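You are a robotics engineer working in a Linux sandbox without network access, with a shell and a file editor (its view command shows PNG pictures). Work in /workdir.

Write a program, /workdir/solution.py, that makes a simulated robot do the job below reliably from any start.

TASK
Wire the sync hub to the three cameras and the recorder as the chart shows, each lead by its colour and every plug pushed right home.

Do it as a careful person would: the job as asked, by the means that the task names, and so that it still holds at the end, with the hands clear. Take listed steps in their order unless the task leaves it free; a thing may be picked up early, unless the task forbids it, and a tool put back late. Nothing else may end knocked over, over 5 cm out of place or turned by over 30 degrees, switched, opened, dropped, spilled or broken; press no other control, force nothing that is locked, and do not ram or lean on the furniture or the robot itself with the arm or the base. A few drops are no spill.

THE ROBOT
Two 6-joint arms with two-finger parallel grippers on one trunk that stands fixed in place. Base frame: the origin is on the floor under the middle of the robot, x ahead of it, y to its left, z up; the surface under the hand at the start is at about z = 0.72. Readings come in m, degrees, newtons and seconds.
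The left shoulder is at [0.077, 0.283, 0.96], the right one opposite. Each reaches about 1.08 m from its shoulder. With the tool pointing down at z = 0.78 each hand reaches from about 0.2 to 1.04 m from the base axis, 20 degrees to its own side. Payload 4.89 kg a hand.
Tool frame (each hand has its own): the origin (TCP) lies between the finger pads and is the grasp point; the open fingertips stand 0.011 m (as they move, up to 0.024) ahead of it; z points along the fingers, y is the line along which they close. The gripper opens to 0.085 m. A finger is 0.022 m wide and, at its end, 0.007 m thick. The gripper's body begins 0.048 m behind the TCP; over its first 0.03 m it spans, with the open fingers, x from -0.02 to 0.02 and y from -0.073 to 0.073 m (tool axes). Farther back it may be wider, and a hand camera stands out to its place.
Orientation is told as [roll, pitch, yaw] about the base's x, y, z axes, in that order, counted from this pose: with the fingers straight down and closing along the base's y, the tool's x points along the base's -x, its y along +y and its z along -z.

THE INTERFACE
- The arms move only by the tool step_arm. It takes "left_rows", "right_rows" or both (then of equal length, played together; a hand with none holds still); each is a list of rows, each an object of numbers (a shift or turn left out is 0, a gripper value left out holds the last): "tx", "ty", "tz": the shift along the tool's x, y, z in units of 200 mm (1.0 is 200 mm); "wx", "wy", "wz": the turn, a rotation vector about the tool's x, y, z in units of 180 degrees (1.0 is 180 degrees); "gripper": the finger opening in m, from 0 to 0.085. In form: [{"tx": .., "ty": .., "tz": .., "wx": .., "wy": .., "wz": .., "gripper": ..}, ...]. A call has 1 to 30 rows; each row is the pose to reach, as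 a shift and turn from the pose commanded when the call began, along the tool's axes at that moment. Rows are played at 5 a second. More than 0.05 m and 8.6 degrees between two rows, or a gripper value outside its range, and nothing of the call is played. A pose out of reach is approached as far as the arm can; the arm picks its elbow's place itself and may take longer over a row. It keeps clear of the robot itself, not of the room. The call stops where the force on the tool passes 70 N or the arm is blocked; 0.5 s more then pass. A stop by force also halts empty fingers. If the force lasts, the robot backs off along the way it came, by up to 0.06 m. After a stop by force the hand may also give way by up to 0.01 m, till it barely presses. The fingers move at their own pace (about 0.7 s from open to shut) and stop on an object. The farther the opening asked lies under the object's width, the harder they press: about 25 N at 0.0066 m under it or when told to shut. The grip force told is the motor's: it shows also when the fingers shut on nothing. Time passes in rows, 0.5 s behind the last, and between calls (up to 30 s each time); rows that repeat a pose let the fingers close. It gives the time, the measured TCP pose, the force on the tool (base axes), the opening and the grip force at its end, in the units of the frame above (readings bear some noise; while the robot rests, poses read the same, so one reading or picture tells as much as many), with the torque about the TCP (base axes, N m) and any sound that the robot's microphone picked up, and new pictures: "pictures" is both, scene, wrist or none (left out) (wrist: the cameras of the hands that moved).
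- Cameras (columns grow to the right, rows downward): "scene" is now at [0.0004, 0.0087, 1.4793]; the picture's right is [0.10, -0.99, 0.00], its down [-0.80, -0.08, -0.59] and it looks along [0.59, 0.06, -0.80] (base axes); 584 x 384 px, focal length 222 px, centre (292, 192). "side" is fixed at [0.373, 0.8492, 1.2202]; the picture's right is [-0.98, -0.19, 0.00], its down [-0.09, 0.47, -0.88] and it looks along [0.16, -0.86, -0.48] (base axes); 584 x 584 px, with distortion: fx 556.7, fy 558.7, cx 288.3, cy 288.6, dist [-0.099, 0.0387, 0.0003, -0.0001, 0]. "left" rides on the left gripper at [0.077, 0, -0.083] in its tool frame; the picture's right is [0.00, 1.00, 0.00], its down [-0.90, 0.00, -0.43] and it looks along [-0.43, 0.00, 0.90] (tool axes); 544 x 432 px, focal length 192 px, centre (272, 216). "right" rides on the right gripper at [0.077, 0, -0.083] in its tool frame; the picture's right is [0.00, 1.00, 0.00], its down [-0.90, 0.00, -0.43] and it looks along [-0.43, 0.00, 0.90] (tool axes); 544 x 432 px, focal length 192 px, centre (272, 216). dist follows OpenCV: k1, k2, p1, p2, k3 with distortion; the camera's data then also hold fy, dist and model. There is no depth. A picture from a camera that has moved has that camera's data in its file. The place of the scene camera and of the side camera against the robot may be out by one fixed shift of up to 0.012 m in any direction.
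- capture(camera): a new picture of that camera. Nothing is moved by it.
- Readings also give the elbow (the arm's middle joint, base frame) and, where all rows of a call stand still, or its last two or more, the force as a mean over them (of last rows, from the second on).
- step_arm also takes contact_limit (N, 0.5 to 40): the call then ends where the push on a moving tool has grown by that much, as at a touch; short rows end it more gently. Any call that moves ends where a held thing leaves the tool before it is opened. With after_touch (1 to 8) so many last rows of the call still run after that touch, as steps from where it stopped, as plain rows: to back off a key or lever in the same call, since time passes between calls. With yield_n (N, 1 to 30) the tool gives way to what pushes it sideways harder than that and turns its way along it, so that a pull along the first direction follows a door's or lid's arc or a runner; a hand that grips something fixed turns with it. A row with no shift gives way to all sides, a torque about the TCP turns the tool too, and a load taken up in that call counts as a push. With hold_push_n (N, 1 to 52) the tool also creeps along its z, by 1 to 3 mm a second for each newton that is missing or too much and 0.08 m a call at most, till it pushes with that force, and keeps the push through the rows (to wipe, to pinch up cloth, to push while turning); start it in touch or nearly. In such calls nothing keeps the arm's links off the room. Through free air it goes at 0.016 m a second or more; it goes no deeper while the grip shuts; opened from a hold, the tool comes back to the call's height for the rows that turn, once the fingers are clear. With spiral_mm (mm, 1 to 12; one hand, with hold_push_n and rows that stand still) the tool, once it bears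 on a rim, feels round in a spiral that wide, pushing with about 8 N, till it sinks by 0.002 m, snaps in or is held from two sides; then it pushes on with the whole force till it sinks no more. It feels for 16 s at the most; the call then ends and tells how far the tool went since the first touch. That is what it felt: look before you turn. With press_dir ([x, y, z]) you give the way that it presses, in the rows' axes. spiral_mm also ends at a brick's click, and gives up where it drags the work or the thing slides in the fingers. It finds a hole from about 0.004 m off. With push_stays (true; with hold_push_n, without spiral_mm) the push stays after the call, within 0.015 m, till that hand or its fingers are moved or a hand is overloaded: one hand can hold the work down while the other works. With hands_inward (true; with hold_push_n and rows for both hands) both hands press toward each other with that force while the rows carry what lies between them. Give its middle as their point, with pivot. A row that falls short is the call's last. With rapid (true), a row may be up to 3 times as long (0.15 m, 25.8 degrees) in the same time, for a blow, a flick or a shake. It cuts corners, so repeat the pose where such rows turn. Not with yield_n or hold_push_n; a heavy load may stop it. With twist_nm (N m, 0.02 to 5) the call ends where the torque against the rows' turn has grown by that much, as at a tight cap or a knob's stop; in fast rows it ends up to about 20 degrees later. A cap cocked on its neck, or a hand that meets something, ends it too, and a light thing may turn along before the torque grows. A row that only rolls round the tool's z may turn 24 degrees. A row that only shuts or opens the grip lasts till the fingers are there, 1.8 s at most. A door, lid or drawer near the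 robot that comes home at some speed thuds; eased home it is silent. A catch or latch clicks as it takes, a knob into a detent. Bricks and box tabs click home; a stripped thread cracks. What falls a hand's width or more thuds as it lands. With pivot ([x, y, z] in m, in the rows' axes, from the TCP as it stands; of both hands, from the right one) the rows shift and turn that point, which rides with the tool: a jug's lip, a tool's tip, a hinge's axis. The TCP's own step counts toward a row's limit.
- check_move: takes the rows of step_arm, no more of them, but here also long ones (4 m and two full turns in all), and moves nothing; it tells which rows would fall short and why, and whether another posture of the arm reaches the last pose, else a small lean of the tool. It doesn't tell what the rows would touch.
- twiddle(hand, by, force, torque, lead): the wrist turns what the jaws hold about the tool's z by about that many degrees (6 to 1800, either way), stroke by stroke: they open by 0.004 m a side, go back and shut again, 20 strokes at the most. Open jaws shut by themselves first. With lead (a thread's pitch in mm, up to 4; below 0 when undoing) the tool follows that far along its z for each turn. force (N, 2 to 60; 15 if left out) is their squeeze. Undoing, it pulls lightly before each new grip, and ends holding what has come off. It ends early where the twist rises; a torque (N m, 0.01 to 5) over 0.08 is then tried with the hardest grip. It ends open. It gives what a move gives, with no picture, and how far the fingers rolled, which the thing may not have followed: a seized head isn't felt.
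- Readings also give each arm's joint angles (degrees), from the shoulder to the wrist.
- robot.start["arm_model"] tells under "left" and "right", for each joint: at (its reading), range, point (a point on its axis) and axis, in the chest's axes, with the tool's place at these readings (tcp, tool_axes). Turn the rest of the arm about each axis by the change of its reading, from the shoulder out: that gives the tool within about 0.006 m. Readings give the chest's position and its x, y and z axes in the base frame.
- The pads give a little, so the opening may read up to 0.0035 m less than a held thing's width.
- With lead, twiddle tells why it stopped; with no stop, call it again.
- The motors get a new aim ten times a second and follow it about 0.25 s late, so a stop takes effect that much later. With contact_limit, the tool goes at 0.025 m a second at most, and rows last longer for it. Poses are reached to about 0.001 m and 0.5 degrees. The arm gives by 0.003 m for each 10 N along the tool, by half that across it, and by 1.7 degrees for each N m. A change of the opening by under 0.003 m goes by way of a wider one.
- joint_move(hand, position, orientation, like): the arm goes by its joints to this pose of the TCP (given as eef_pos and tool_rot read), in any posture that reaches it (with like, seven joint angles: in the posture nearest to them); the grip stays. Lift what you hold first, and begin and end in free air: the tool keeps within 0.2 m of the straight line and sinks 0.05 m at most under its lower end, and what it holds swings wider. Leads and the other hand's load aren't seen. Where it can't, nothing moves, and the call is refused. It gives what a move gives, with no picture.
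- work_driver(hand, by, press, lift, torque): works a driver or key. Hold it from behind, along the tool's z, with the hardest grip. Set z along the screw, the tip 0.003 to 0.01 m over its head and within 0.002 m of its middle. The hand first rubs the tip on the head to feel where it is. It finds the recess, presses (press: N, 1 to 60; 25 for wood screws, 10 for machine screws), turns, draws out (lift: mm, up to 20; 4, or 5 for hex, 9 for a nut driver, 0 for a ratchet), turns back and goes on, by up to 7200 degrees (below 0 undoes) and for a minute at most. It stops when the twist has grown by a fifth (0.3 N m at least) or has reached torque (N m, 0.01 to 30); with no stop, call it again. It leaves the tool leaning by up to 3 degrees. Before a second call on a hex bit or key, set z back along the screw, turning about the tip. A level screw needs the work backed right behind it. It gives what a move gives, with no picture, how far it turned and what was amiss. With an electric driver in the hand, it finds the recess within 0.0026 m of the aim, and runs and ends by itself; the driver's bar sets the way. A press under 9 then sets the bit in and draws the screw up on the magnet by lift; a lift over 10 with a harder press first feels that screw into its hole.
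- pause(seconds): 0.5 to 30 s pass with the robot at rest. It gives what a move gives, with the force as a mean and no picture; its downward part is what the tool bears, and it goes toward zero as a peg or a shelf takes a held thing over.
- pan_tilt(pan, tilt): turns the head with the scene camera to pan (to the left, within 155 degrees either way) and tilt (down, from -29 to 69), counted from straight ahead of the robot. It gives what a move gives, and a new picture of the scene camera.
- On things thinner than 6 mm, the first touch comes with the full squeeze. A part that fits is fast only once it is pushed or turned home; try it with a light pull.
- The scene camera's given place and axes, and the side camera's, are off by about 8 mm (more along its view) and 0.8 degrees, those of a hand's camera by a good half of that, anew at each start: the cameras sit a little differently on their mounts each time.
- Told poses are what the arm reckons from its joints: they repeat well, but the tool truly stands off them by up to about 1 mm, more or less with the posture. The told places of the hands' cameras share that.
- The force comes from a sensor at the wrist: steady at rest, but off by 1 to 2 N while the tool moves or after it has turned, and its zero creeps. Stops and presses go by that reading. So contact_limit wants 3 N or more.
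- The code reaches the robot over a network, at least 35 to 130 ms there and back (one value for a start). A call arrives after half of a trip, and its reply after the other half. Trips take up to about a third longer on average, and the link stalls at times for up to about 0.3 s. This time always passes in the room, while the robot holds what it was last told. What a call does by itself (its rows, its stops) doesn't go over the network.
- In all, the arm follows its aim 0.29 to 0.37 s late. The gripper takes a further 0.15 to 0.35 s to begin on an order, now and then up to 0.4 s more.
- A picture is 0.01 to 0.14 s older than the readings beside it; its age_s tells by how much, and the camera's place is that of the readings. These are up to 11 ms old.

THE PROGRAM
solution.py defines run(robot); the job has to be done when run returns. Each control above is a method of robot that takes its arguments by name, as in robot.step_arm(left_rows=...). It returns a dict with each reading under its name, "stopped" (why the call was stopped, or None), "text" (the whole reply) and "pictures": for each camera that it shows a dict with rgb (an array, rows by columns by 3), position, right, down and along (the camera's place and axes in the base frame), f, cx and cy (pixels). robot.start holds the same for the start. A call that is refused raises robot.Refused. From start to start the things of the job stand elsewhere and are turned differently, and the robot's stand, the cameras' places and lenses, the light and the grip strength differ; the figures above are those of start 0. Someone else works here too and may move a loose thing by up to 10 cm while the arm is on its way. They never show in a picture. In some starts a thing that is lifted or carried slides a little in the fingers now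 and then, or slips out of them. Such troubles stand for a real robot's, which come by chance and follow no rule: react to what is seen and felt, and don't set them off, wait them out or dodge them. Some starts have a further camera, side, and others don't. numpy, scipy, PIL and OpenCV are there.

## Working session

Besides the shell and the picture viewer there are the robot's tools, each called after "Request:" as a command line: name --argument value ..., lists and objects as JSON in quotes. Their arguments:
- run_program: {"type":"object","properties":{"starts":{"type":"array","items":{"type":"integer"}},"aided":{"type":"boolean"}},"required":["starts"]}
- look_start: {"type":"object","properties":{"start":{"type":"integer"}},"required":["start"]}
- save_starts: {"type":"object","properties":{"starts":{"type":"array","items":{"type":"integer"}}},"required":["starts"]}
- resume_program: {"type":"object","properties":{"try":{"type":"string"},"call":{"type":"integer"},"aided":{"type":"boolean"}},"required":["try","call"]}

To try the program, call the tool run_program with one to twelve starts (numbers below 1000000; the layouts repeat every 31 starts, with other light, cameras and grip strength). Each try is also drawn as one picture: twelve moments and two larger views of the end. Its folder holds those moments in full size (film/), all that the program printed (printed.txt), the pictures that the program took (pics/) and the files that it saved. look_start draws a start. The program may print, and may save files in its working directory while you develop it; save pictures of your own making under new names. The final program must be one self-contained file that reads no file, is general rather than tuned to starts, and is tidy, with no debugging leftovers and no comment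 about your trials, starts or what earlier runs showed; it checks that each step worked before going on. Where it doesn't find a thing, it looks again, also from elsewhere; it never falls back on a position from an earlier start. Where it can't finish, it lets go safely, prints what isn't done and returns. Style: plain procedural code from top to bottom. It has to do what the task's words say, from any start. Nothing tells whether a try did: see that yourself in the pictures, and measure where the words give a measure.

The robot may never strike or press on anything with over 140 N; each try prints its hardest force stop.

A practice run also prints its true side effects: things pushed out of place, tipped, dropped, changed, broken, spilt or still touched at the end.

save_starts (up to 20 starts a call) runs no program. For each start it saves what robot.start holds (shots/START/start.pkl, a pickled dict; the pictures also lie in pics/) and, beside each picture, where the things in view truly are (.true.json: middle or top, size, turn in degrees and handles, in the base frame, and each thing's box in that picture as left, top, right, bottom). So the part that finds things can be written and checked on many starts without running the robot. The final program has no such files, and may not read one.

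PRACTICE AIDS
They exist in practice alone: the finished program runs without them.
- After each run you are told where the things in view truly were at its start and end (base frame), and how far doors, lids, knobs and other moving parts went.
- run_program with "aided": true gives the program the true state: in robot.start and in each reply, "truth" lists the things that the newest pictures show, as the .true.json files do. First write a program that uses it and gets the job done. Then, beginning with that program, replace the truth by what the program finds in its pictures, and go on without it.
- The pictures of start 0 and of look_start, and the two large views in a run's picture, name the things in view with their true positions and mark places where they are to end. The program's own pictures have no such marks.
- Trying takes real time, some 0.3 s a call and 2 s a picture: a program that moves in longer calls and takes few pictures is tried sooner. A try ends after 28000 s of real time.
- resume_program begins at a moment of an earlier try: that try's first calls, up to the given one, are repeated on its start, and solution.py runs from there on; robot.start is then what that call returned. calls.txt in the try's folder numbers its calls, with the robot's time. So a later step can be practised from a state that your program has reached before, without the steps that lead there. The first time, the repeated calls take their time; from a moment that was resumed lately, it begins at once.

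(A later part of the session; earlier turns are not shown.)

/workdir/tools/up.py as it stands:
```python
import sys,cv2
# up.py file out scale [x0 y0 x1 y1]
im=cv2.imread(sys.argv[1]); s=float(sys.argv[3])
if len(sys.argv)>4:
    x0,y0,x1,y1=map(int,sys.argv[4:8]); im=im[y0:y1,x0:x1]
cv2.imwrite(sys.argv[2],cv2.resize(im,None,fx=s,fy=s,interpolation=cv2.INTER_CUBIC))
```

View /workdir/v/m0.png

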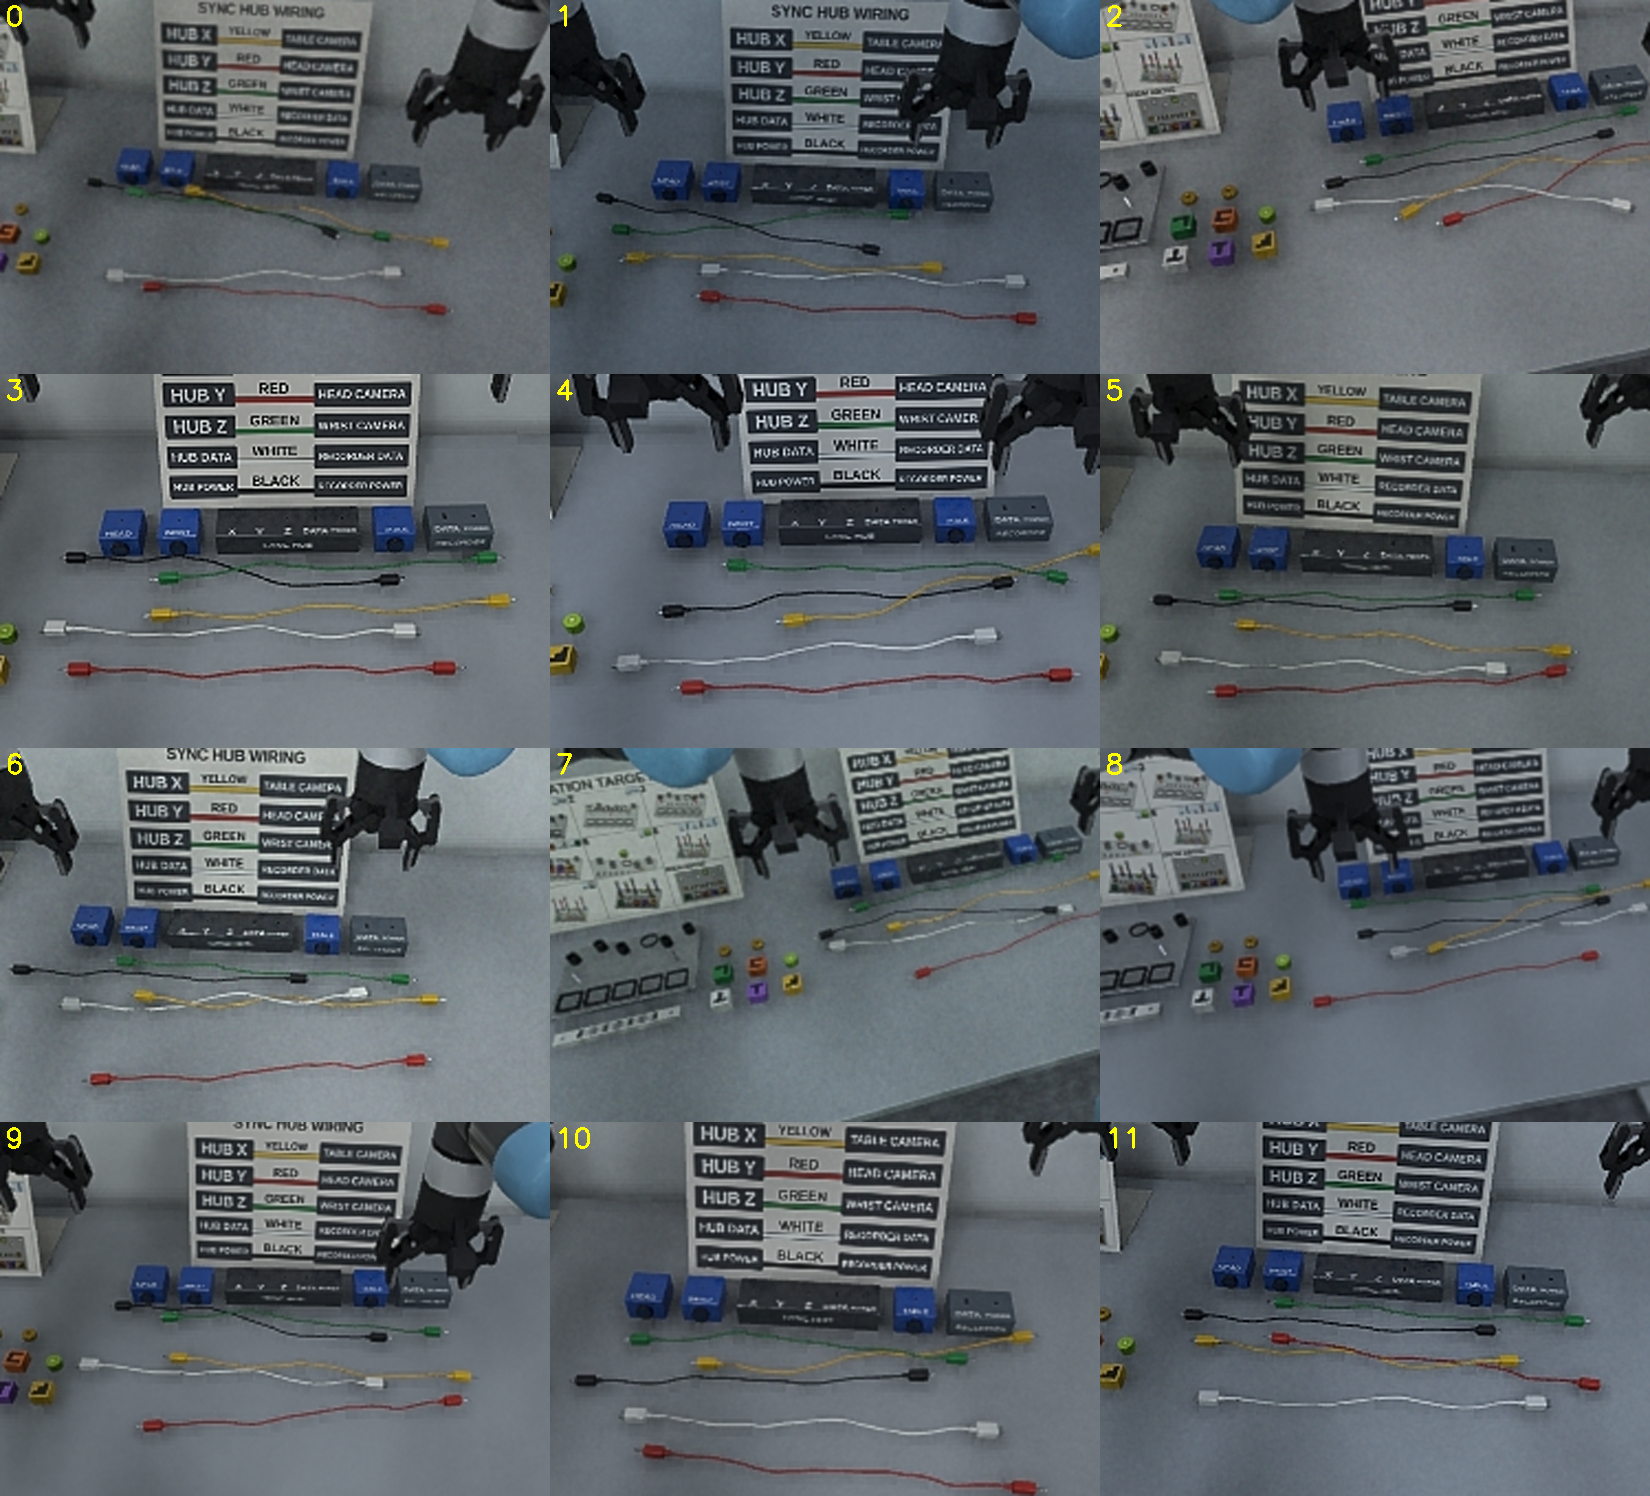

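View /workdir/v/m1.png

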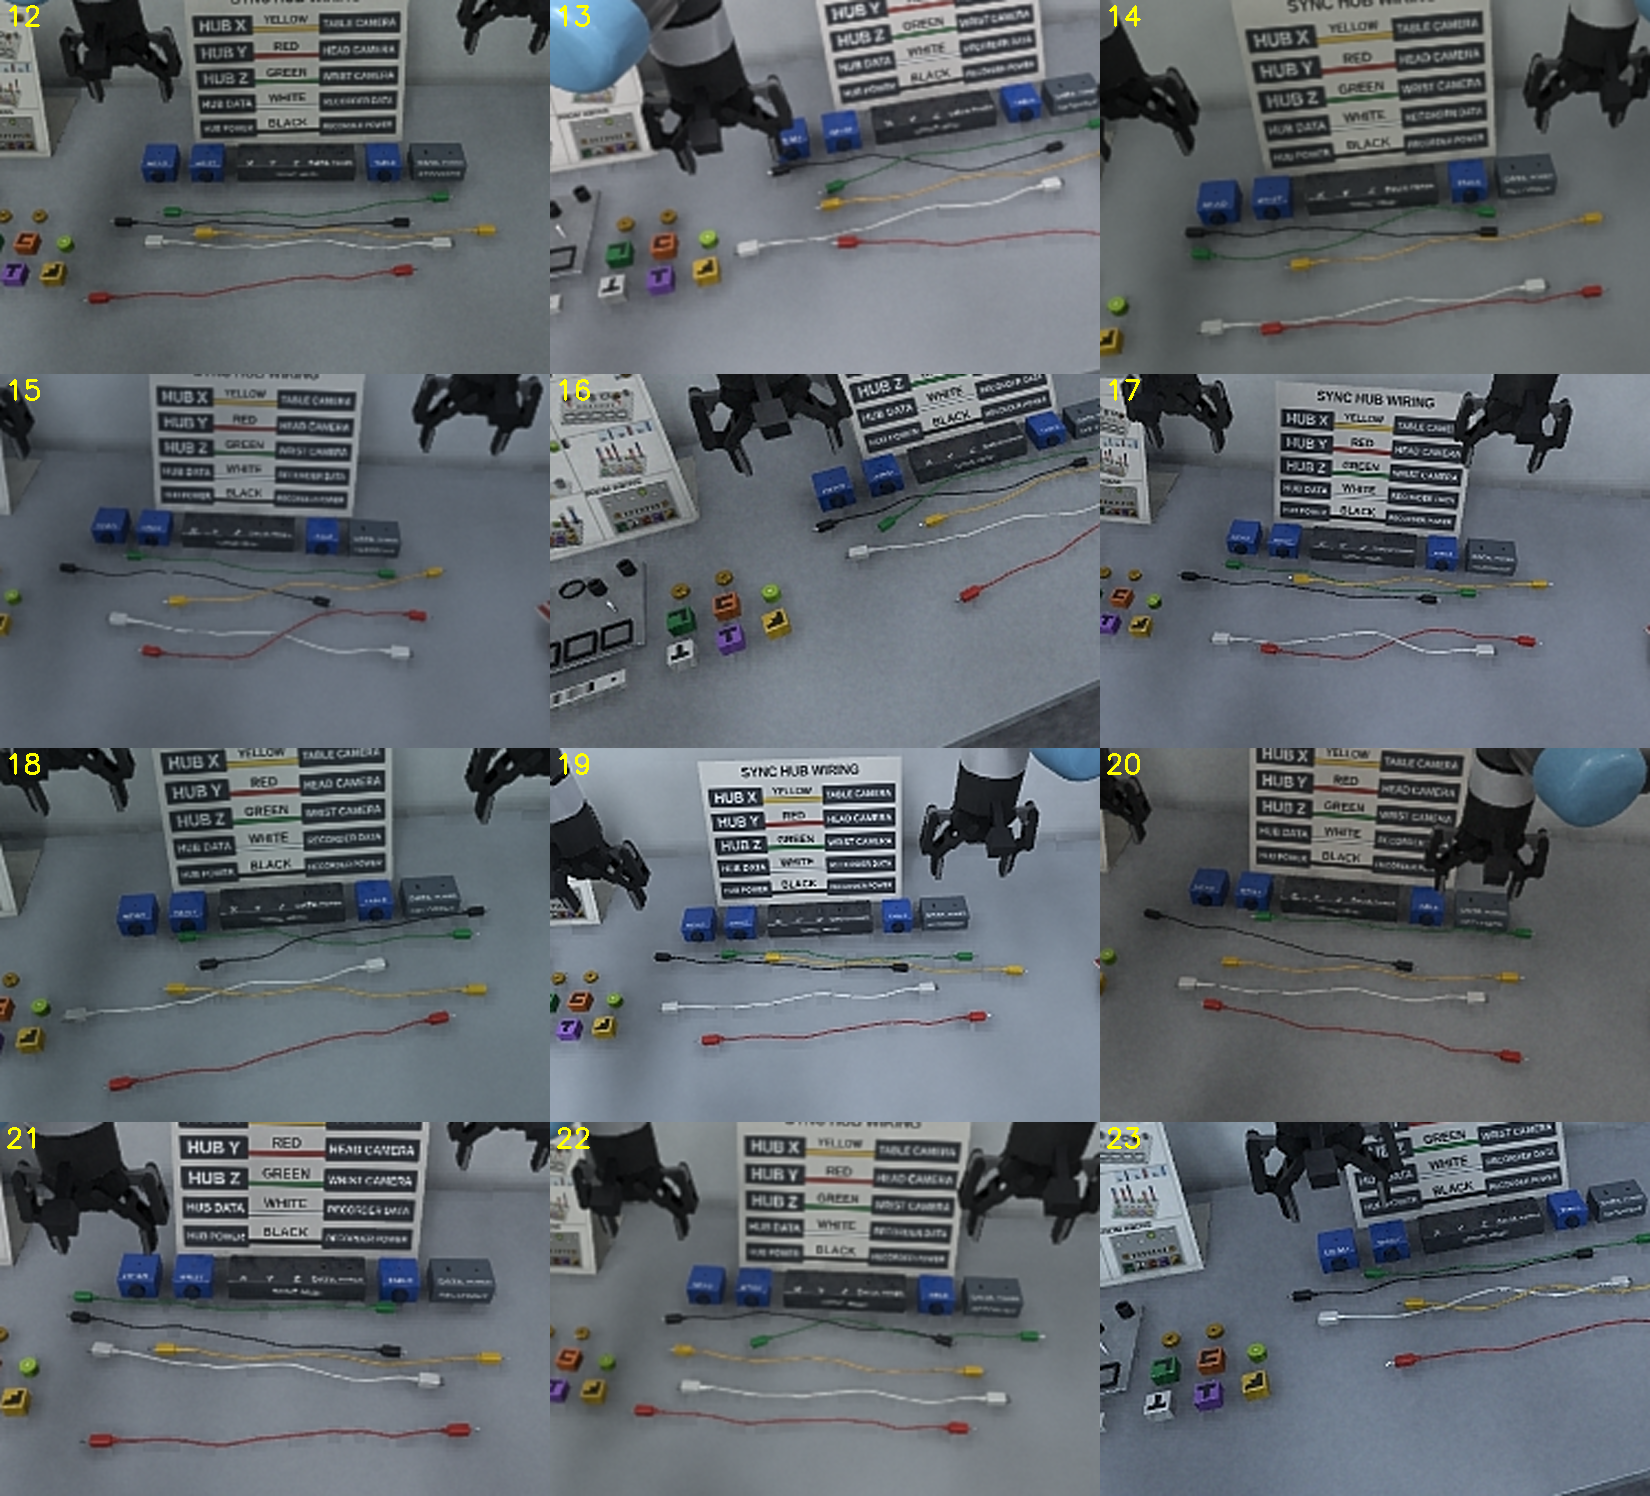

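View /workdir/v/m2.png

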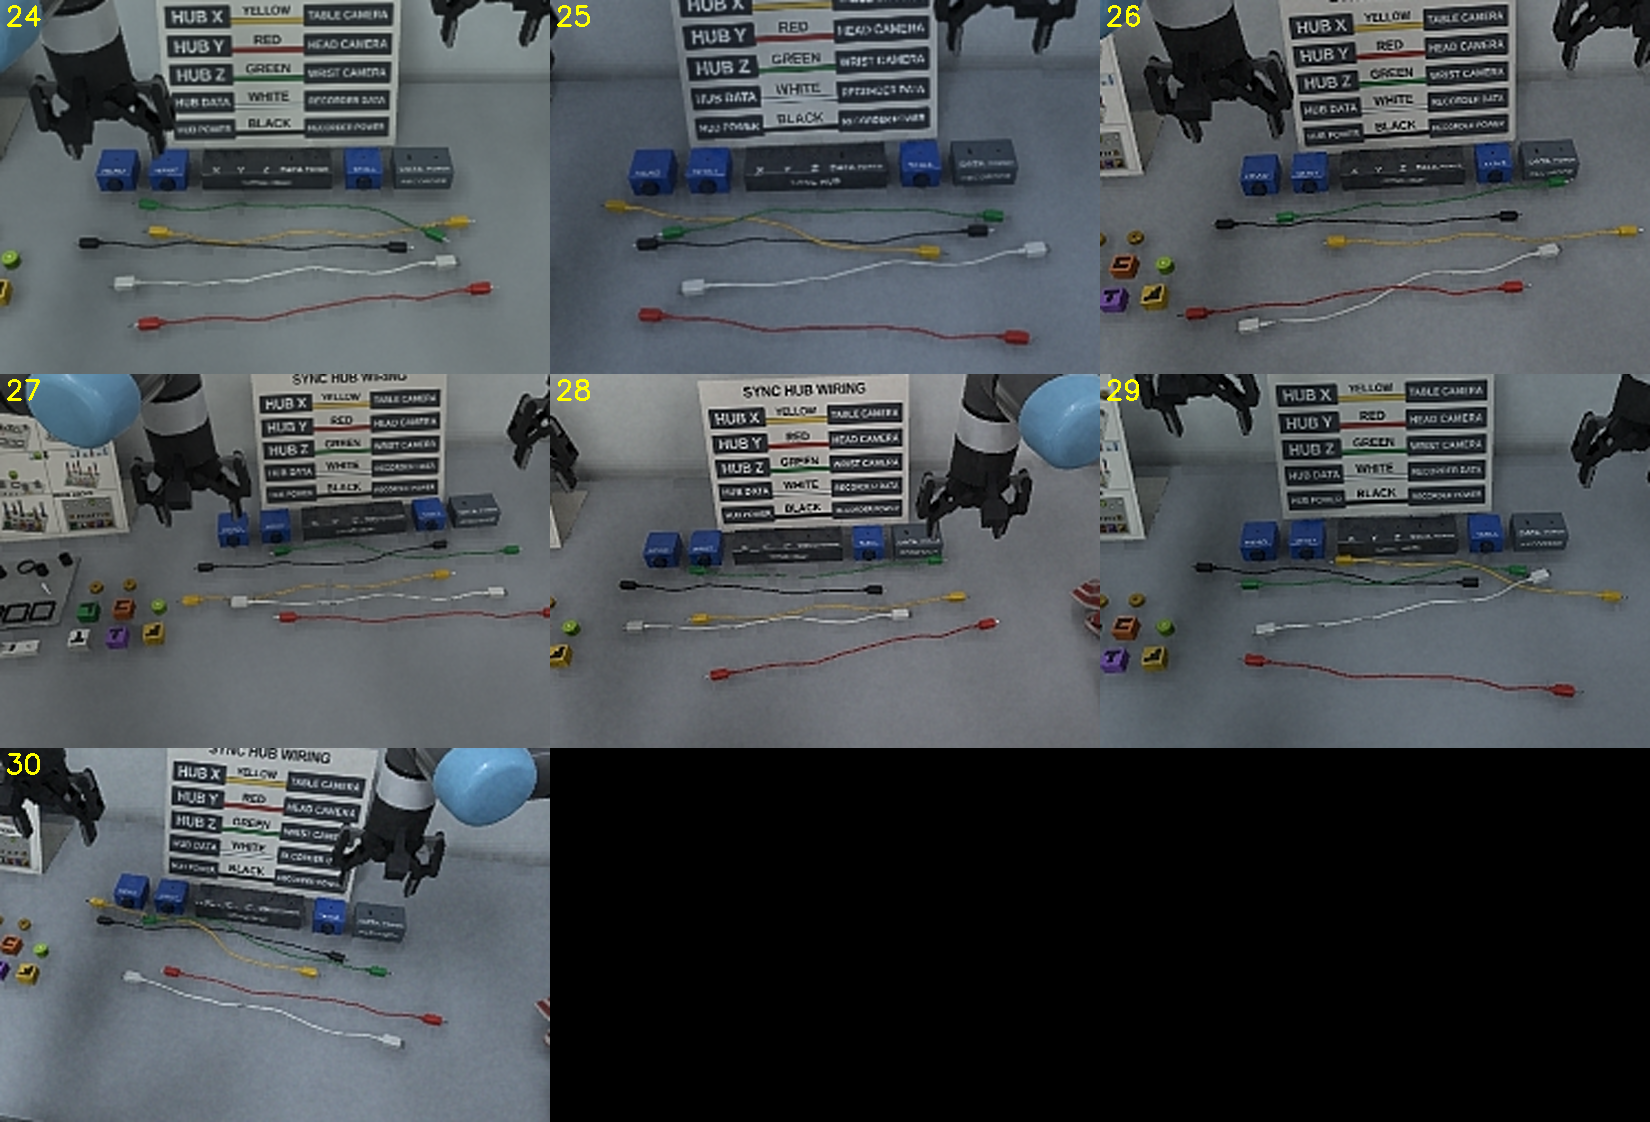

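```bash
cd /workdir; python3 - <<'E'
import pickle,json,numpy as np,glob
names=set()
for s in range(31):
    T={}
    for f in glob.glob(f'shots/{s}/pics/*.true.json'):
        for t in json.load(open(f))['things']:
            T[(t['name'],tuple(t.get('centre',t.get('top',[0]))))]=t; names.add(t['name'])
    b=[t['centre'] for t in T.values() if 'bubble' in t['name']]
    o=f'{s:2d} lvl {b[0][:2] if b else None} z{b[0][2]}'
    for c in ['green','black','yellow','white','red']:
        P=sorted([t for t in T.values() if t['name']==c+' plug'],key=lambda t:-t['centre'][1])
        o+=' '+c[0].upper()+' '.join('(%d,%d,%d%s)'%(t['centre'][0]*1000,t['centre'][1]*1000,(t['yaw']+90)%180-90,'' if t['tilt']==90 and t['foot_top_z'][1]-t['foot_top_z'][0]<0.0165 else '*%d'%(1000*(t['foot_top_z'][1]-t['foot_top_z'][0]))) for t in P)
    print(o)
print(names)
E
```

```text
 0 lvl [0.525, 0.447] z0.729 G(652,298,-9*21) (586,-195,-7) B(672,387,-9) (587,-94,-27*16) Y(670,185,-12) (581,-301,-9) W(455,286,5) (505,-204,6) R(437,220,8) (437,-277,-2)
 1 lvl [0.525, 0.447] z0.729 G(602,382,-4) (662,-109,-1) B(673,430,-11) (581,-53,-11) Y(542,341,12) (549,-157,1) W(523,208,3) (528,-285,0) R(474,204,-2) (460,-294,-2)Traceback (most recent call last):
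  File "<stdin>", line 9, in <module>
IndexError: list index out of range
```

```bash
cd /workdir; python3 - <<'E'
import pickle,json,numpy as np,glob
names=set()
for s in range(31):
    T={}
    for f in glob.glob(f'shots/{s}/pics/*.true.json'):
        for t in json.load(open(f))['things']:
            T[(t['name'],tuple(t.get('centre',t.get('top',[0]))))]=t; names.add(t['name'])
    o=f'{s:2d}'
    for c in ['green','black','yellow','white','red']:
        P=sorted([t for t in T.values() if t['name']==c+' plug'],key=lambda t:-t['centre'][1])
        o+=' '+c[0].upper()+''.join('(%d,%d,%d%s)'%(t['centre'][0]*1000,t['centre'][1]*1000,(t['yaw']+90)%180-90,'' if t['tilt']==90 and t['foot_top_z'][1]-t['foot_top_z'][0]<0.0165 else '*%d'%(1000*(t['foot_top_z'][1]-t['foot_top_z'][0]))) for t in P)
    print(o, P[0]['foot_top_z'][0])
print(names)
E
```

```text
 0 G(652,298,-9*21)(586,-195,-7) B(672,387,-9)(587,-94,-27*16) Y(670,185,-12)(581,-301,-9) W(455,286,5)(505,-204,6) R(437,220,8)(437,-277,-2) 0.72
 1 G(602,382,-4)(662,-109,-1) B(673,430,-11)(581,-53,-11) Y(542,341,12)(549,-157,1) W(523,208,3)(528,-285,0) R(474,204,-2)(460,-294,-2) 0.72
 2 G(767,22,4)(800,-475,4) B(726,88,6)(748,-405,3) Y(635,-27,26)(663,-506,-12) W(678,106,-1)(578,-369,-30) R(606,-92,12)(736,-569,14) 0.72
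 3 G(677,183,7)(709,-312,4) B(722,331,-1)(667,-152,4) Y(606,186,2)(622,-311,2) W(585,330,-2)(569,-163,-2) R(514,286,-1)(506,-212,-1) 0.72
 4 G(685,178,-5)(648,-316,-19*16) B(596,260,5)(639,-229,10) Y(575,85,7)(705,-392,13) W(507,305,4)(540,-187,4) R(465,215,1)(473,-283,1) 0.72
 5 G(616,279,3)(644,-219,3) B(598,381,2)(616,-112,2) Y(556,237,-2)(535,-261,-2) W(486,336,1)(495,-156,-1) R(434,244,7)(498,-250,14) 0.72
 6 G(639,290,-2)(623,-208,-2) B(610,468,1)(616,-26,0) Y(563,242,-6*16)(580,-253,3) W(539,357,1)(587,-128,12*15) R(398,278,7)(457,-217,7) 0.72
 7 G(786,-58,4)(822,-555,4) B(727,22,11)(654,-453,-22*22) Y(707,-117,3)(738,-609,2) W(688,4,-4)(653,-488,-4) R(573,-144,8)(642,-637,8) 0.72
 8 G(807,59,-5)(762,-437,-5) B(721,45,1)(725,-444,8) Y(657,-82,21*23)(756,-564,1) W(662,-15,3)(688,-507,3) R(575,129,1)(588,-369,1) 0.72
 9 G(689,215,5)(664,-279,-5) B(717,307,2)(649,-175,-1) Y(593,185,-3)(563,-312,-3) W(574,336,-2)(545,-156,-4) R(455,207,7)(513,-287,7) 0.72
10 G(629,311,5)(627,-184,-1*16) B(544,369,6)(591,-122,5) Y(589,198,0)(680,-289,13) W(488,280,1)(501,-213,1) R(431,243,-2)(413,-254,-2) 0.72
11 G(697,212,1)(706,-286,1) B(655,358,2)(670,-136,2) Y(600,325,0)(610,-171,7*16) W(490,288,5)(532,-203,5) R(618,203,-4)(576,-292,-5) 0.72
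12 G(649,227,-2)(684,-269,8) B(626,308,-2)(623,-186,0) Y(600,164,1)(605,-334,1) W(582,244,-1)(576,-248,-1) R(469,317,6)(521,-179,6) 0.72
13 G(742,-1,16)(786,-494,3) B(803,83,6)(745,-394,6) Y(703,9,1)(710,-489,1) W(644,138,2)(660,-355,2) R(620,-7,-11)(527,-496,-11) 0.72
14 G(614,336,-14)(648,-145,-17) B(661,350,-7)(606,-139,-6) Y(574,174,5)(615,-322,5) W(472,299,2)(489,-193,2) R(459,215,1)(469,-283,1) 0.72
15 G(695,302,-1)(682,-195,-1) B(654,420,-5)(605,-67,-13) Y(588,199,11)(692,-285,16) W(542,293,-4)(504,-198,-4) R(479,225,-4)(585,-241,-5) 0.72
16 G(750,-104,25)(782,-585,-6) B(790,-8,4)(758,-494,-4) Y(724,-181,4)(759,-678,4) W(704,-46,-8)(635,-535,-8) R(547,-184,10)(637,-674,10) 0.72
17 G(692,322,-3)(668,-174,3) B(650,401,-1)(642,-92,-1) Y(668,173,0)(707,-321,4) W(505,292,3)(530,-193,5) R(492,203,-4)(560,-276,-5) 0.72
18 G(713,175,1)(677,-317,-3) B(646,132,9)(731,-352,3) Y(596,184,-5*16)(552,-311,-5) W(556,338,7)(619,-151,7) R(426,253,9)(503,-239,9) 0.72
19 G(684,244,4)(647,-251,-4) B(684,378,-8)(625,-112,-7) Y(668,151,-6)(603,-343,-8) W(552,336,2)(570,-157,2) R(476,252,2)(497,-245,2) 0.72
20 G(709,245,2)(726,-252,2) B(690,456,-8)(620,-32,-8) Y(591,279,3)(615,-219,3) W(535,337,3)(564,-155,3) R(497,286,-5)(456,-210,-5) 0.72
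21 G(724,352,-4)(711,-146,-1) B(679,344,-7)(621,-146,-7) Y(617,201,-1)(611,-298,1) W(613,294,-5)(567,-196,-5) R(454,267,3)(482,-230,3) 0.72
22 G(639,148,28)(682,-331,1) B(685,308,10)(662,-177,-21*15) Y(611,277,-2)(594,-221,-2) W(534,244,1)(541,-249,1) R(484,311,0)(482,-187,0) 0.72
23 G(802,9,-14)(760,-487,-3) B(781,127,-7)(751,-364,-4) Y(713,-47,-19)(642,-533,-6) W(719,87,-8)(667,-397,-4*16) R(601,-15,-3)(574,-512,-3) 0.72
24 G(693,253,-9)(621,-227,-33) B(610,333,1)(597,-161,-6) Y(631,225,-8)(649,-270,6) W(530,260,4)(566,-231,4) R(459,216,7)(517,-279,7) 0.72
25 G(645,267,11)(659,-225,-8) B(625,299,1)(631,-194,-2) Y(703,363,-11)(593,-119,-10) W(544,219,6)(592,-271,6) R(501,275,-6)(446,-220,-6) 0.72
26 G(667,213,6)(719,-283,6) B(659,314,-2)(643,-179,-2) Y(607,121,-1)(595,-377,-1) W(453,243,7)(562,-233,12) R(480,331,4)(496,-166,2) 0.72
27 G(748,13,8)(697,-473,0) B(720,167,1)(730,-324,3) Y(636,191,1)(647,-307,1) W(622,96,-4)(589,-396,-4) R(575,9,-5)(529,-487,-5) 0.72
28 G(713,289,-12)(718,-206,4) B(679,418,-7)(643,-73,-4) Y(586,263,3)(617,-234,3) W(573,377,1)(579,-116,1) R(463,212,10)(549,-278,10) 0.72
29 G(667,271,0)(677,-221,-12) B(713,359,-7)(652,-128,-3) Y(717,104,0)(608,-376,-11) W(563,227,10)(661,-255,21) R(504,241,-9)(423,-250,-9) 0.72
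30 G(696,307,16*16)(641,-174,-4) B(680,398,0)(665,-91,-12) Y(729,433,-4)(616,-42,-7) W(543,296,-7)(485,-194,-7) R(570,227,-3)(545,-271,-3) 0.72
{'brass thumb nut', 'round bubble level', 'white plug', 'black plug', 'yellow pattern block', 'green sync lead', 'red sync lead', 'black sync lead', 'white sync lead', 'yellow sync lead', 'red plug', 'yellow plug', 'green plug'}
```

```bash
cd /workdir; mkdir -p src
cat > src/exp_base.py <<'E'
import pickle, time, os
import numpy as np
import cv2
from scipy.spatial.transform import Rotation as Rot

DOWN = np.diag([-1.0, 1.0, -1.0])
S = {}

def note(r):
    S['r'] = r
    return r

def pose(hand):
    r = S['r']
    return np.array(r[hand + '_eef_pos'], float), Rot.from_euler('xyz', r[hand + '_tool_rot'], degrees=True).as_matrix() @ DOWN

def rows_to(hand, p, R, grip=None, step=0.04, turn=8.0):
    p0, R0 = pose(hand)
    d = R0.T @ (np.asarray(p) - p0)
    w = Rot.from_matrix(R0.T @ R).as_rotvec(degrees=True)
    n = max(1, int(np.ceil(max(np.linalg.norm(d) / step, np.linalg.norm(w) / turn))))
    rows = []
    for i in range(1, n + 1):
        a = i / n
        row = dict(zip(('tx', 'ty', 'tz', 'wx', 'wy', 'wz'), map(float, np.r_[a * d / 0.2, a * w / 180])))
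        if grip is not None:
            row['gripper'] = grip
        rows.append(row)
    return rows

def go(robot, hand, p, R, grip=None, step=0.04, turn=8.0, hold=0, **kw):
    rows = rows_to(hand, p, R, grip, step, turn)
    rows += [rows[-1]] * hold
    r = note(robot.step_arm(**{hand + '_rows': rows}, **kw))
    if r['stopped']:
        print('stopped:', r['stopped'])
    return r

def ori(yaw=0, pitch=0, roll=0):
    return Rot.from_euler('ZYX', [yaw, pitch, roll], degrees=True).as_matrix() @ DOWN

CAM = np.array([0.077, 0, -0.083])
PICS = []
def snap(robot, cam, tag=''):
    r = robot.capture(camera=cam)
    c = r['pictures'][cam]
    PICS.append(dict(c, cam=cam, tag=tag, read={k: v for k, v in S['r'].items() if k not in ('pictures', 'arm_model')}, truth=r.get('truth')))
    return r

def dump():
    pickle.dump(PICS, open('pics.pkl', 'wb'))
E
cat > src/e1.py <<'E'

def run(robot):
    note(robot.start)
    t = time.time()
    go(robot, 'left', [0.5, 0.45, 1.05], ori())
    first = True
    for hand, views in (('right', [
        ([0.62, -0.14, 0.97], 0, 0), ([0.66, -0.14, 0.90], 0, 10), ([0.66, -0.03, 0.90], 0, 10), ([0.66, 0.08, 0.90], 0, 10), ([0.66, 0.22, 0.90], 0, 10),
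        ([0.62, 0.15, 0.93], -50, 0), ([0.62, -0.05, 0.93], 50, 0), ([0.58, 0.05, 0.85], 0, -35), ([0.58, -0.12, 0.85], 0, -35),
        ([0.437, -0.277, 0.86], 0, 25), ([0.505, -0.204, 0.86], 0, 25), ([0.57, -0.1, 0.86], 0, 25), ([0.437, -0.26, 0.87], 90, 55)]),):
        for c, yaw, pitch in views:
            R = ori(yaw, pitch)
            r = go(robot, hand, np.array(c) - R @ CAM, R, hold=1)
            if first:
                print(r['text'])
            r = snap(robot, hand)
            if first:
                print(r.keys(), r['text'])
            first = False
            print(round(time.time() - t, 1), S['r']['time'], pose(hand)[0] - (np.array(c) - R @ CAM), S['r'][hand + '_contact_force'], S['r'][hand + '_ft_torque'], S['r'][hand + '_joint angles'])
    snap(robot, 'side'); snap(robot, 'scene')
    dump()
E
cat src/exp_base.py src/e1.py > solution.py
```

```text
(no output)
```

Request:
run_program --starts '[0]' --aided true

```text
start 0: the program ran to its end; ended at 32 s after 29 calls; force stops 0; side effects: none; picture: runs/003_start0/film.png
truly, at the start (base frame, m): red sync lead middle [0.446, -0.028, 0.723]; red plug middle [0.437, 0.22, 0.727], turned 8.0 degrees; red plug middle [0.437, -0.277, 0.727], turned 178.0 degrees; white sync lead middle [0.478, 0.041, 0.723]; white plug middle [0.455, 0.286, 0.727], turned 5.0 degrees; white plug middle [0.505, -0.204, 0.727], turned -174.0 degrees; yellow sync lead middle [0.628, -0.058, 0.723]; yellow plug middle [0.67, 0.185, 0.727], turned -12.0 degrees; yellow plug middle [0.581, -0.301, 0.727], turned 171.0 degrees; black sync lead middle [0.644, 0.143, 0.724]; black plug middle [0.672, 0.387, 0.727], turned -9.0 degrees; black plug middle [0.587, -0.094, 0.728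], turned 153.0 degrees; green sync lead middle [0.626, 0.05, 0.724]; green plug middle [0.652, 0.298, 0.73], turned -9.0 degrees; green plug middle [0.586, -0.195, 0.727], turned 173.0 degrees; round bubble level middle [0.525, 0.447, 0.729], turned 0.0 degrees
truly, at the end (base frame, m): red sync lead middle [0.446, -0.028, 0.723]; red plug middle [0.437, 0.22, 0.727], turned 8.0 degrees; red plug middle [0.437, -0.277, 0.727], turned 178.0 degrees; white sync lead middle [0.478, 0.041, 0.723]; white plug middle [0.455, 0.286, 0.727], turned 5.0 degrees; white plug middle [0.505, -0.204, 0.727], turned -174.0 degrees; yellow sync lead middle [0.628, -0.058, 0.723]; yellow plug middle [0.67, 0.185, 0.727], turned -12.0 degrees; yellow plug middle [0.581, -0.301, 0.727], turned 171.0 degrees; black sync lead middle [0.644, 0.143, 0.724]; black plug middle [0.672, 0.387, 0.727], turned -9.0 degrees; black plug middle [0.587, -0.094, 0.728], turned 153.0 degrees; green sync lead middle [0.626, 0.05, 0.724]; green plug middle [0.652, 0.298, 0.73], turned -9.0 degrees; green plug middle [0.586, -0.195, 0.727], turned 173.0 degrees; brown divider middle [0.316, -0.53, 0.751], turned 0.0 degrees
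, 0.1]
left_contact_force: [-0.2, -0.4, 0.4]
left_ft_torque: [0.06, -0.02, 0.01]
left_grip_width: 0.0853
left_grip_force: 0.0
left_joint angles: [-21.6, -8.3, 0.0, 111.3, 103.1, 89.9, -21.5]
left_elbow: [0.006, 0.3908, 1.381]
right_eef_pos: [0.6967, -0.1395, 0.8865]
right_tool_rot: [0.0, 0.0, 0.1]
right_contact_force: [-0.3, 0.3, -0.1]
right_ft_torque: [-0.08, -0.04, -0.01]
right_grip_width: 0.0853
right_grip_force: 0.0
right_joint angles: [12.7, 33.8, 0.0, 84.2, 118.1, 90.0, 12.6]
right_elbow: [0.2891, -0.3609, 1.313]
right joints allow a turn about the tool's z of: [160.0, -180.0]
chest position: [0.0001, 0.0, 0.96]
chest axes: [[1.0, 0.0001, 0.0001], [-0.0001, 1.0, 0.0001], [-0.0001, -0.0001, 1.0]]
head pan, tilt: [5.8, 53.6]
dict_keys(['stopped', 'text', 'taken', 'truth', 'pictures']) taken
5.3 4.9 [-0.0003  0.0005 -0.0005] [-0.3, 0.3, -0.1] [-0.08, -0.04, -0.01] [12.7, 33.8, 0.0, 84.2, 118.1, 90.0, 12.6]
7.5 6.5 [0.0002826  0.0005     0.00090995] [-0.6, 0.1, 0.3] [-0.01, -0.08, 0.01] [11.6, 46.0, 0.0, 73.6, 110.0, 88.1, 11.3]
9.4 8.2 [-0.0005174  -0.0003     -0.00059005] [-0.2, 0.2, 0.0] [-0.05, -0.04, 0.04] [19.4, 52.3, 0.0, 62.0, 104.8, 86.6, 19.4]
11.5 9.8 [ 0.0002826  -0.0009      0.00060995] [0.0, -0.3, 0.5] [0.01, 0.01, 0.01] [26.4, 61.8, 0.0, 43.2, 96.1, 85.5, 25.9]
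13.5 11.4 [-0.0008174  -0.045       0.00070995] [-0.3, -0.4, 0.8] [0.05, -0.06, 0.0] [31.9, 82.0, 0.0, 2.3, 76.0, 84.7, 31.4]
16.4 13.9 [ 0.00040535 -0.00081458  0.0002    ] [2.0, 0.8, -1.1] [-0.06, 0.24, 0.03] [30.2, 49.1, 0.0, 63.3, 112.5, 89.9, 79.9]
20.2 17.5 [-2.94645946e-04  1.45778798e-05 -3.00000000e-04] [-1.1, -0.2, 0.1] [-0.02, -0.1, 0.02] [24.8, 42.6, 0.0, 75.4, 117.8, 90.0, -24.8]
22.8 20.2 [-5.81551627e-04 -1.00000000e-04  2.42340770e-05] [0.8, -0.3, -2.7] [0.03, -0.14, 0.03] [32.3, 46.1, 0.0, 89.6, 166.3, 107.6, 27.3]
25.0 22.2 [-0.00058155 -0.0001      0.00062423] [0.5, 0.0, -2.3] [0.0, -0.13, 0.02] [18.1, 37.8, 0.0, 108.6, 180.0, 100.6, 14.9]
27.7 24.8 [5.91616123e-04 7.00000000e-04 6.51524781e-05] [-0.2, -0.1, 1.7] [-0.01, -0.09, 0.01] [1.0, 28.1, 0.0, 116.8, 120.1, 89.4, 0.7]
29.6 26.4 [-0.00020838 -0.0006     -0.00053485] [-0.3, -0.1, 1.1] [0.0, -0.09, 0.01] [8.0, 36.2, 0.0, 101.5, 113.0, 87.1, 7.3]
31.6 28.3 [ 0.00039162 -0.0004     -0.00023485] [-0.3, 0.1, 1.7] [-0.02, -0.11, 0.04] [15.5, 46.6, 0.0, 81.1, 103.2, 83.3, 14.4]
35.8 31.7 [5.00000000e-04 3.24234077e-04 8.15516274e-05] [-1.9, -0.6, 2.4] [0.23, -0.08, 0.2] [26.1, 34.7, 0.0, 121.3, 123.9, 137.3, -49.4]
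```

```bash
cd /workdir; ls runs/003_start0 runs/003_start0/*/; head -5 runs/003_start0/calls.txt; cat > tools/sheet.py <<'E'
import sys,cv2,numpy as np,pickle
# sheet.py pkl out cols scale idx...
P=pickle.load(open(sys.argv[1],'rb')); cols=int(sys.argv[3]); s=float(sys.argv[4])
idx=[int(a) for a in sys.argv[5:]] or range(len(P))
ims=[]
for i in idx:
    im=P[i]['rgb'][:,:,::-1]
    if P[i]['cam'] in('left','right'): im=im[::-1,::-1]
    im=cv2.resize(np.ascontiguousarray(im),(int(544*s),int(432*s)),interpolation=cv2.INTER_CUBIC if s>=1 else cv2.INTER_AREA)
    cv2.putText(im,f"{i} {P[i]['tag']}",(5,20),0,0.6,(0,255,255),1); ims.append(im)
while len(ims)%cols: ims.append(ims[0]*0)
cv2.imwrite(sys.argv[2],np.vstack([np.hstack(ims[i:i+cols]) for i in range(0,len(ims),cols)]))
E
python3 tools/sheet.py runs/003_start0/pics.pkl v/a.png 3 1 1 2 3 4 7 8 9 10 12
```

```text
runs/003_start0:
calls.txt
film
film.png
pics
pics.pkl
printed.txt
solution.py

runs/003_start0/film/:
00_0s.png
01_7s.png
02_7s.png
03_12s.png
04_18s.png
05_18s.png
06_25s.png
07_25s.png
08_32s.png
09_32s.png
10_32s.png
11_32s.png

runs/003_start0/pics/:
000_left.json
000_left.png
000_right.json
000_right.png
000_scene.json
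000_scene.png
000_side.json
000_side.png
003_right.json
003_right.png
006_right.json
006_right.png
008_right.json
008_right.png
010_right.json
010_right.png
012_right.json
012_right.png
015_right.json
015_right.png
018_right.json
018_right.png
020_right.json
020_right.png
022_right.json
022_right.png
025_right.json
025_right.png
027_right.json
027_right.png
029_right.json
029_right.png
032_right.json
032_right.png
033_side.json
033_side.png
034_scene.json
034_scene.png
1 2.6 s step_arm
2 4.9 s step_arm
3 5.0 s capture
4 6.5 s step_arm
5 6.6 s capture
```

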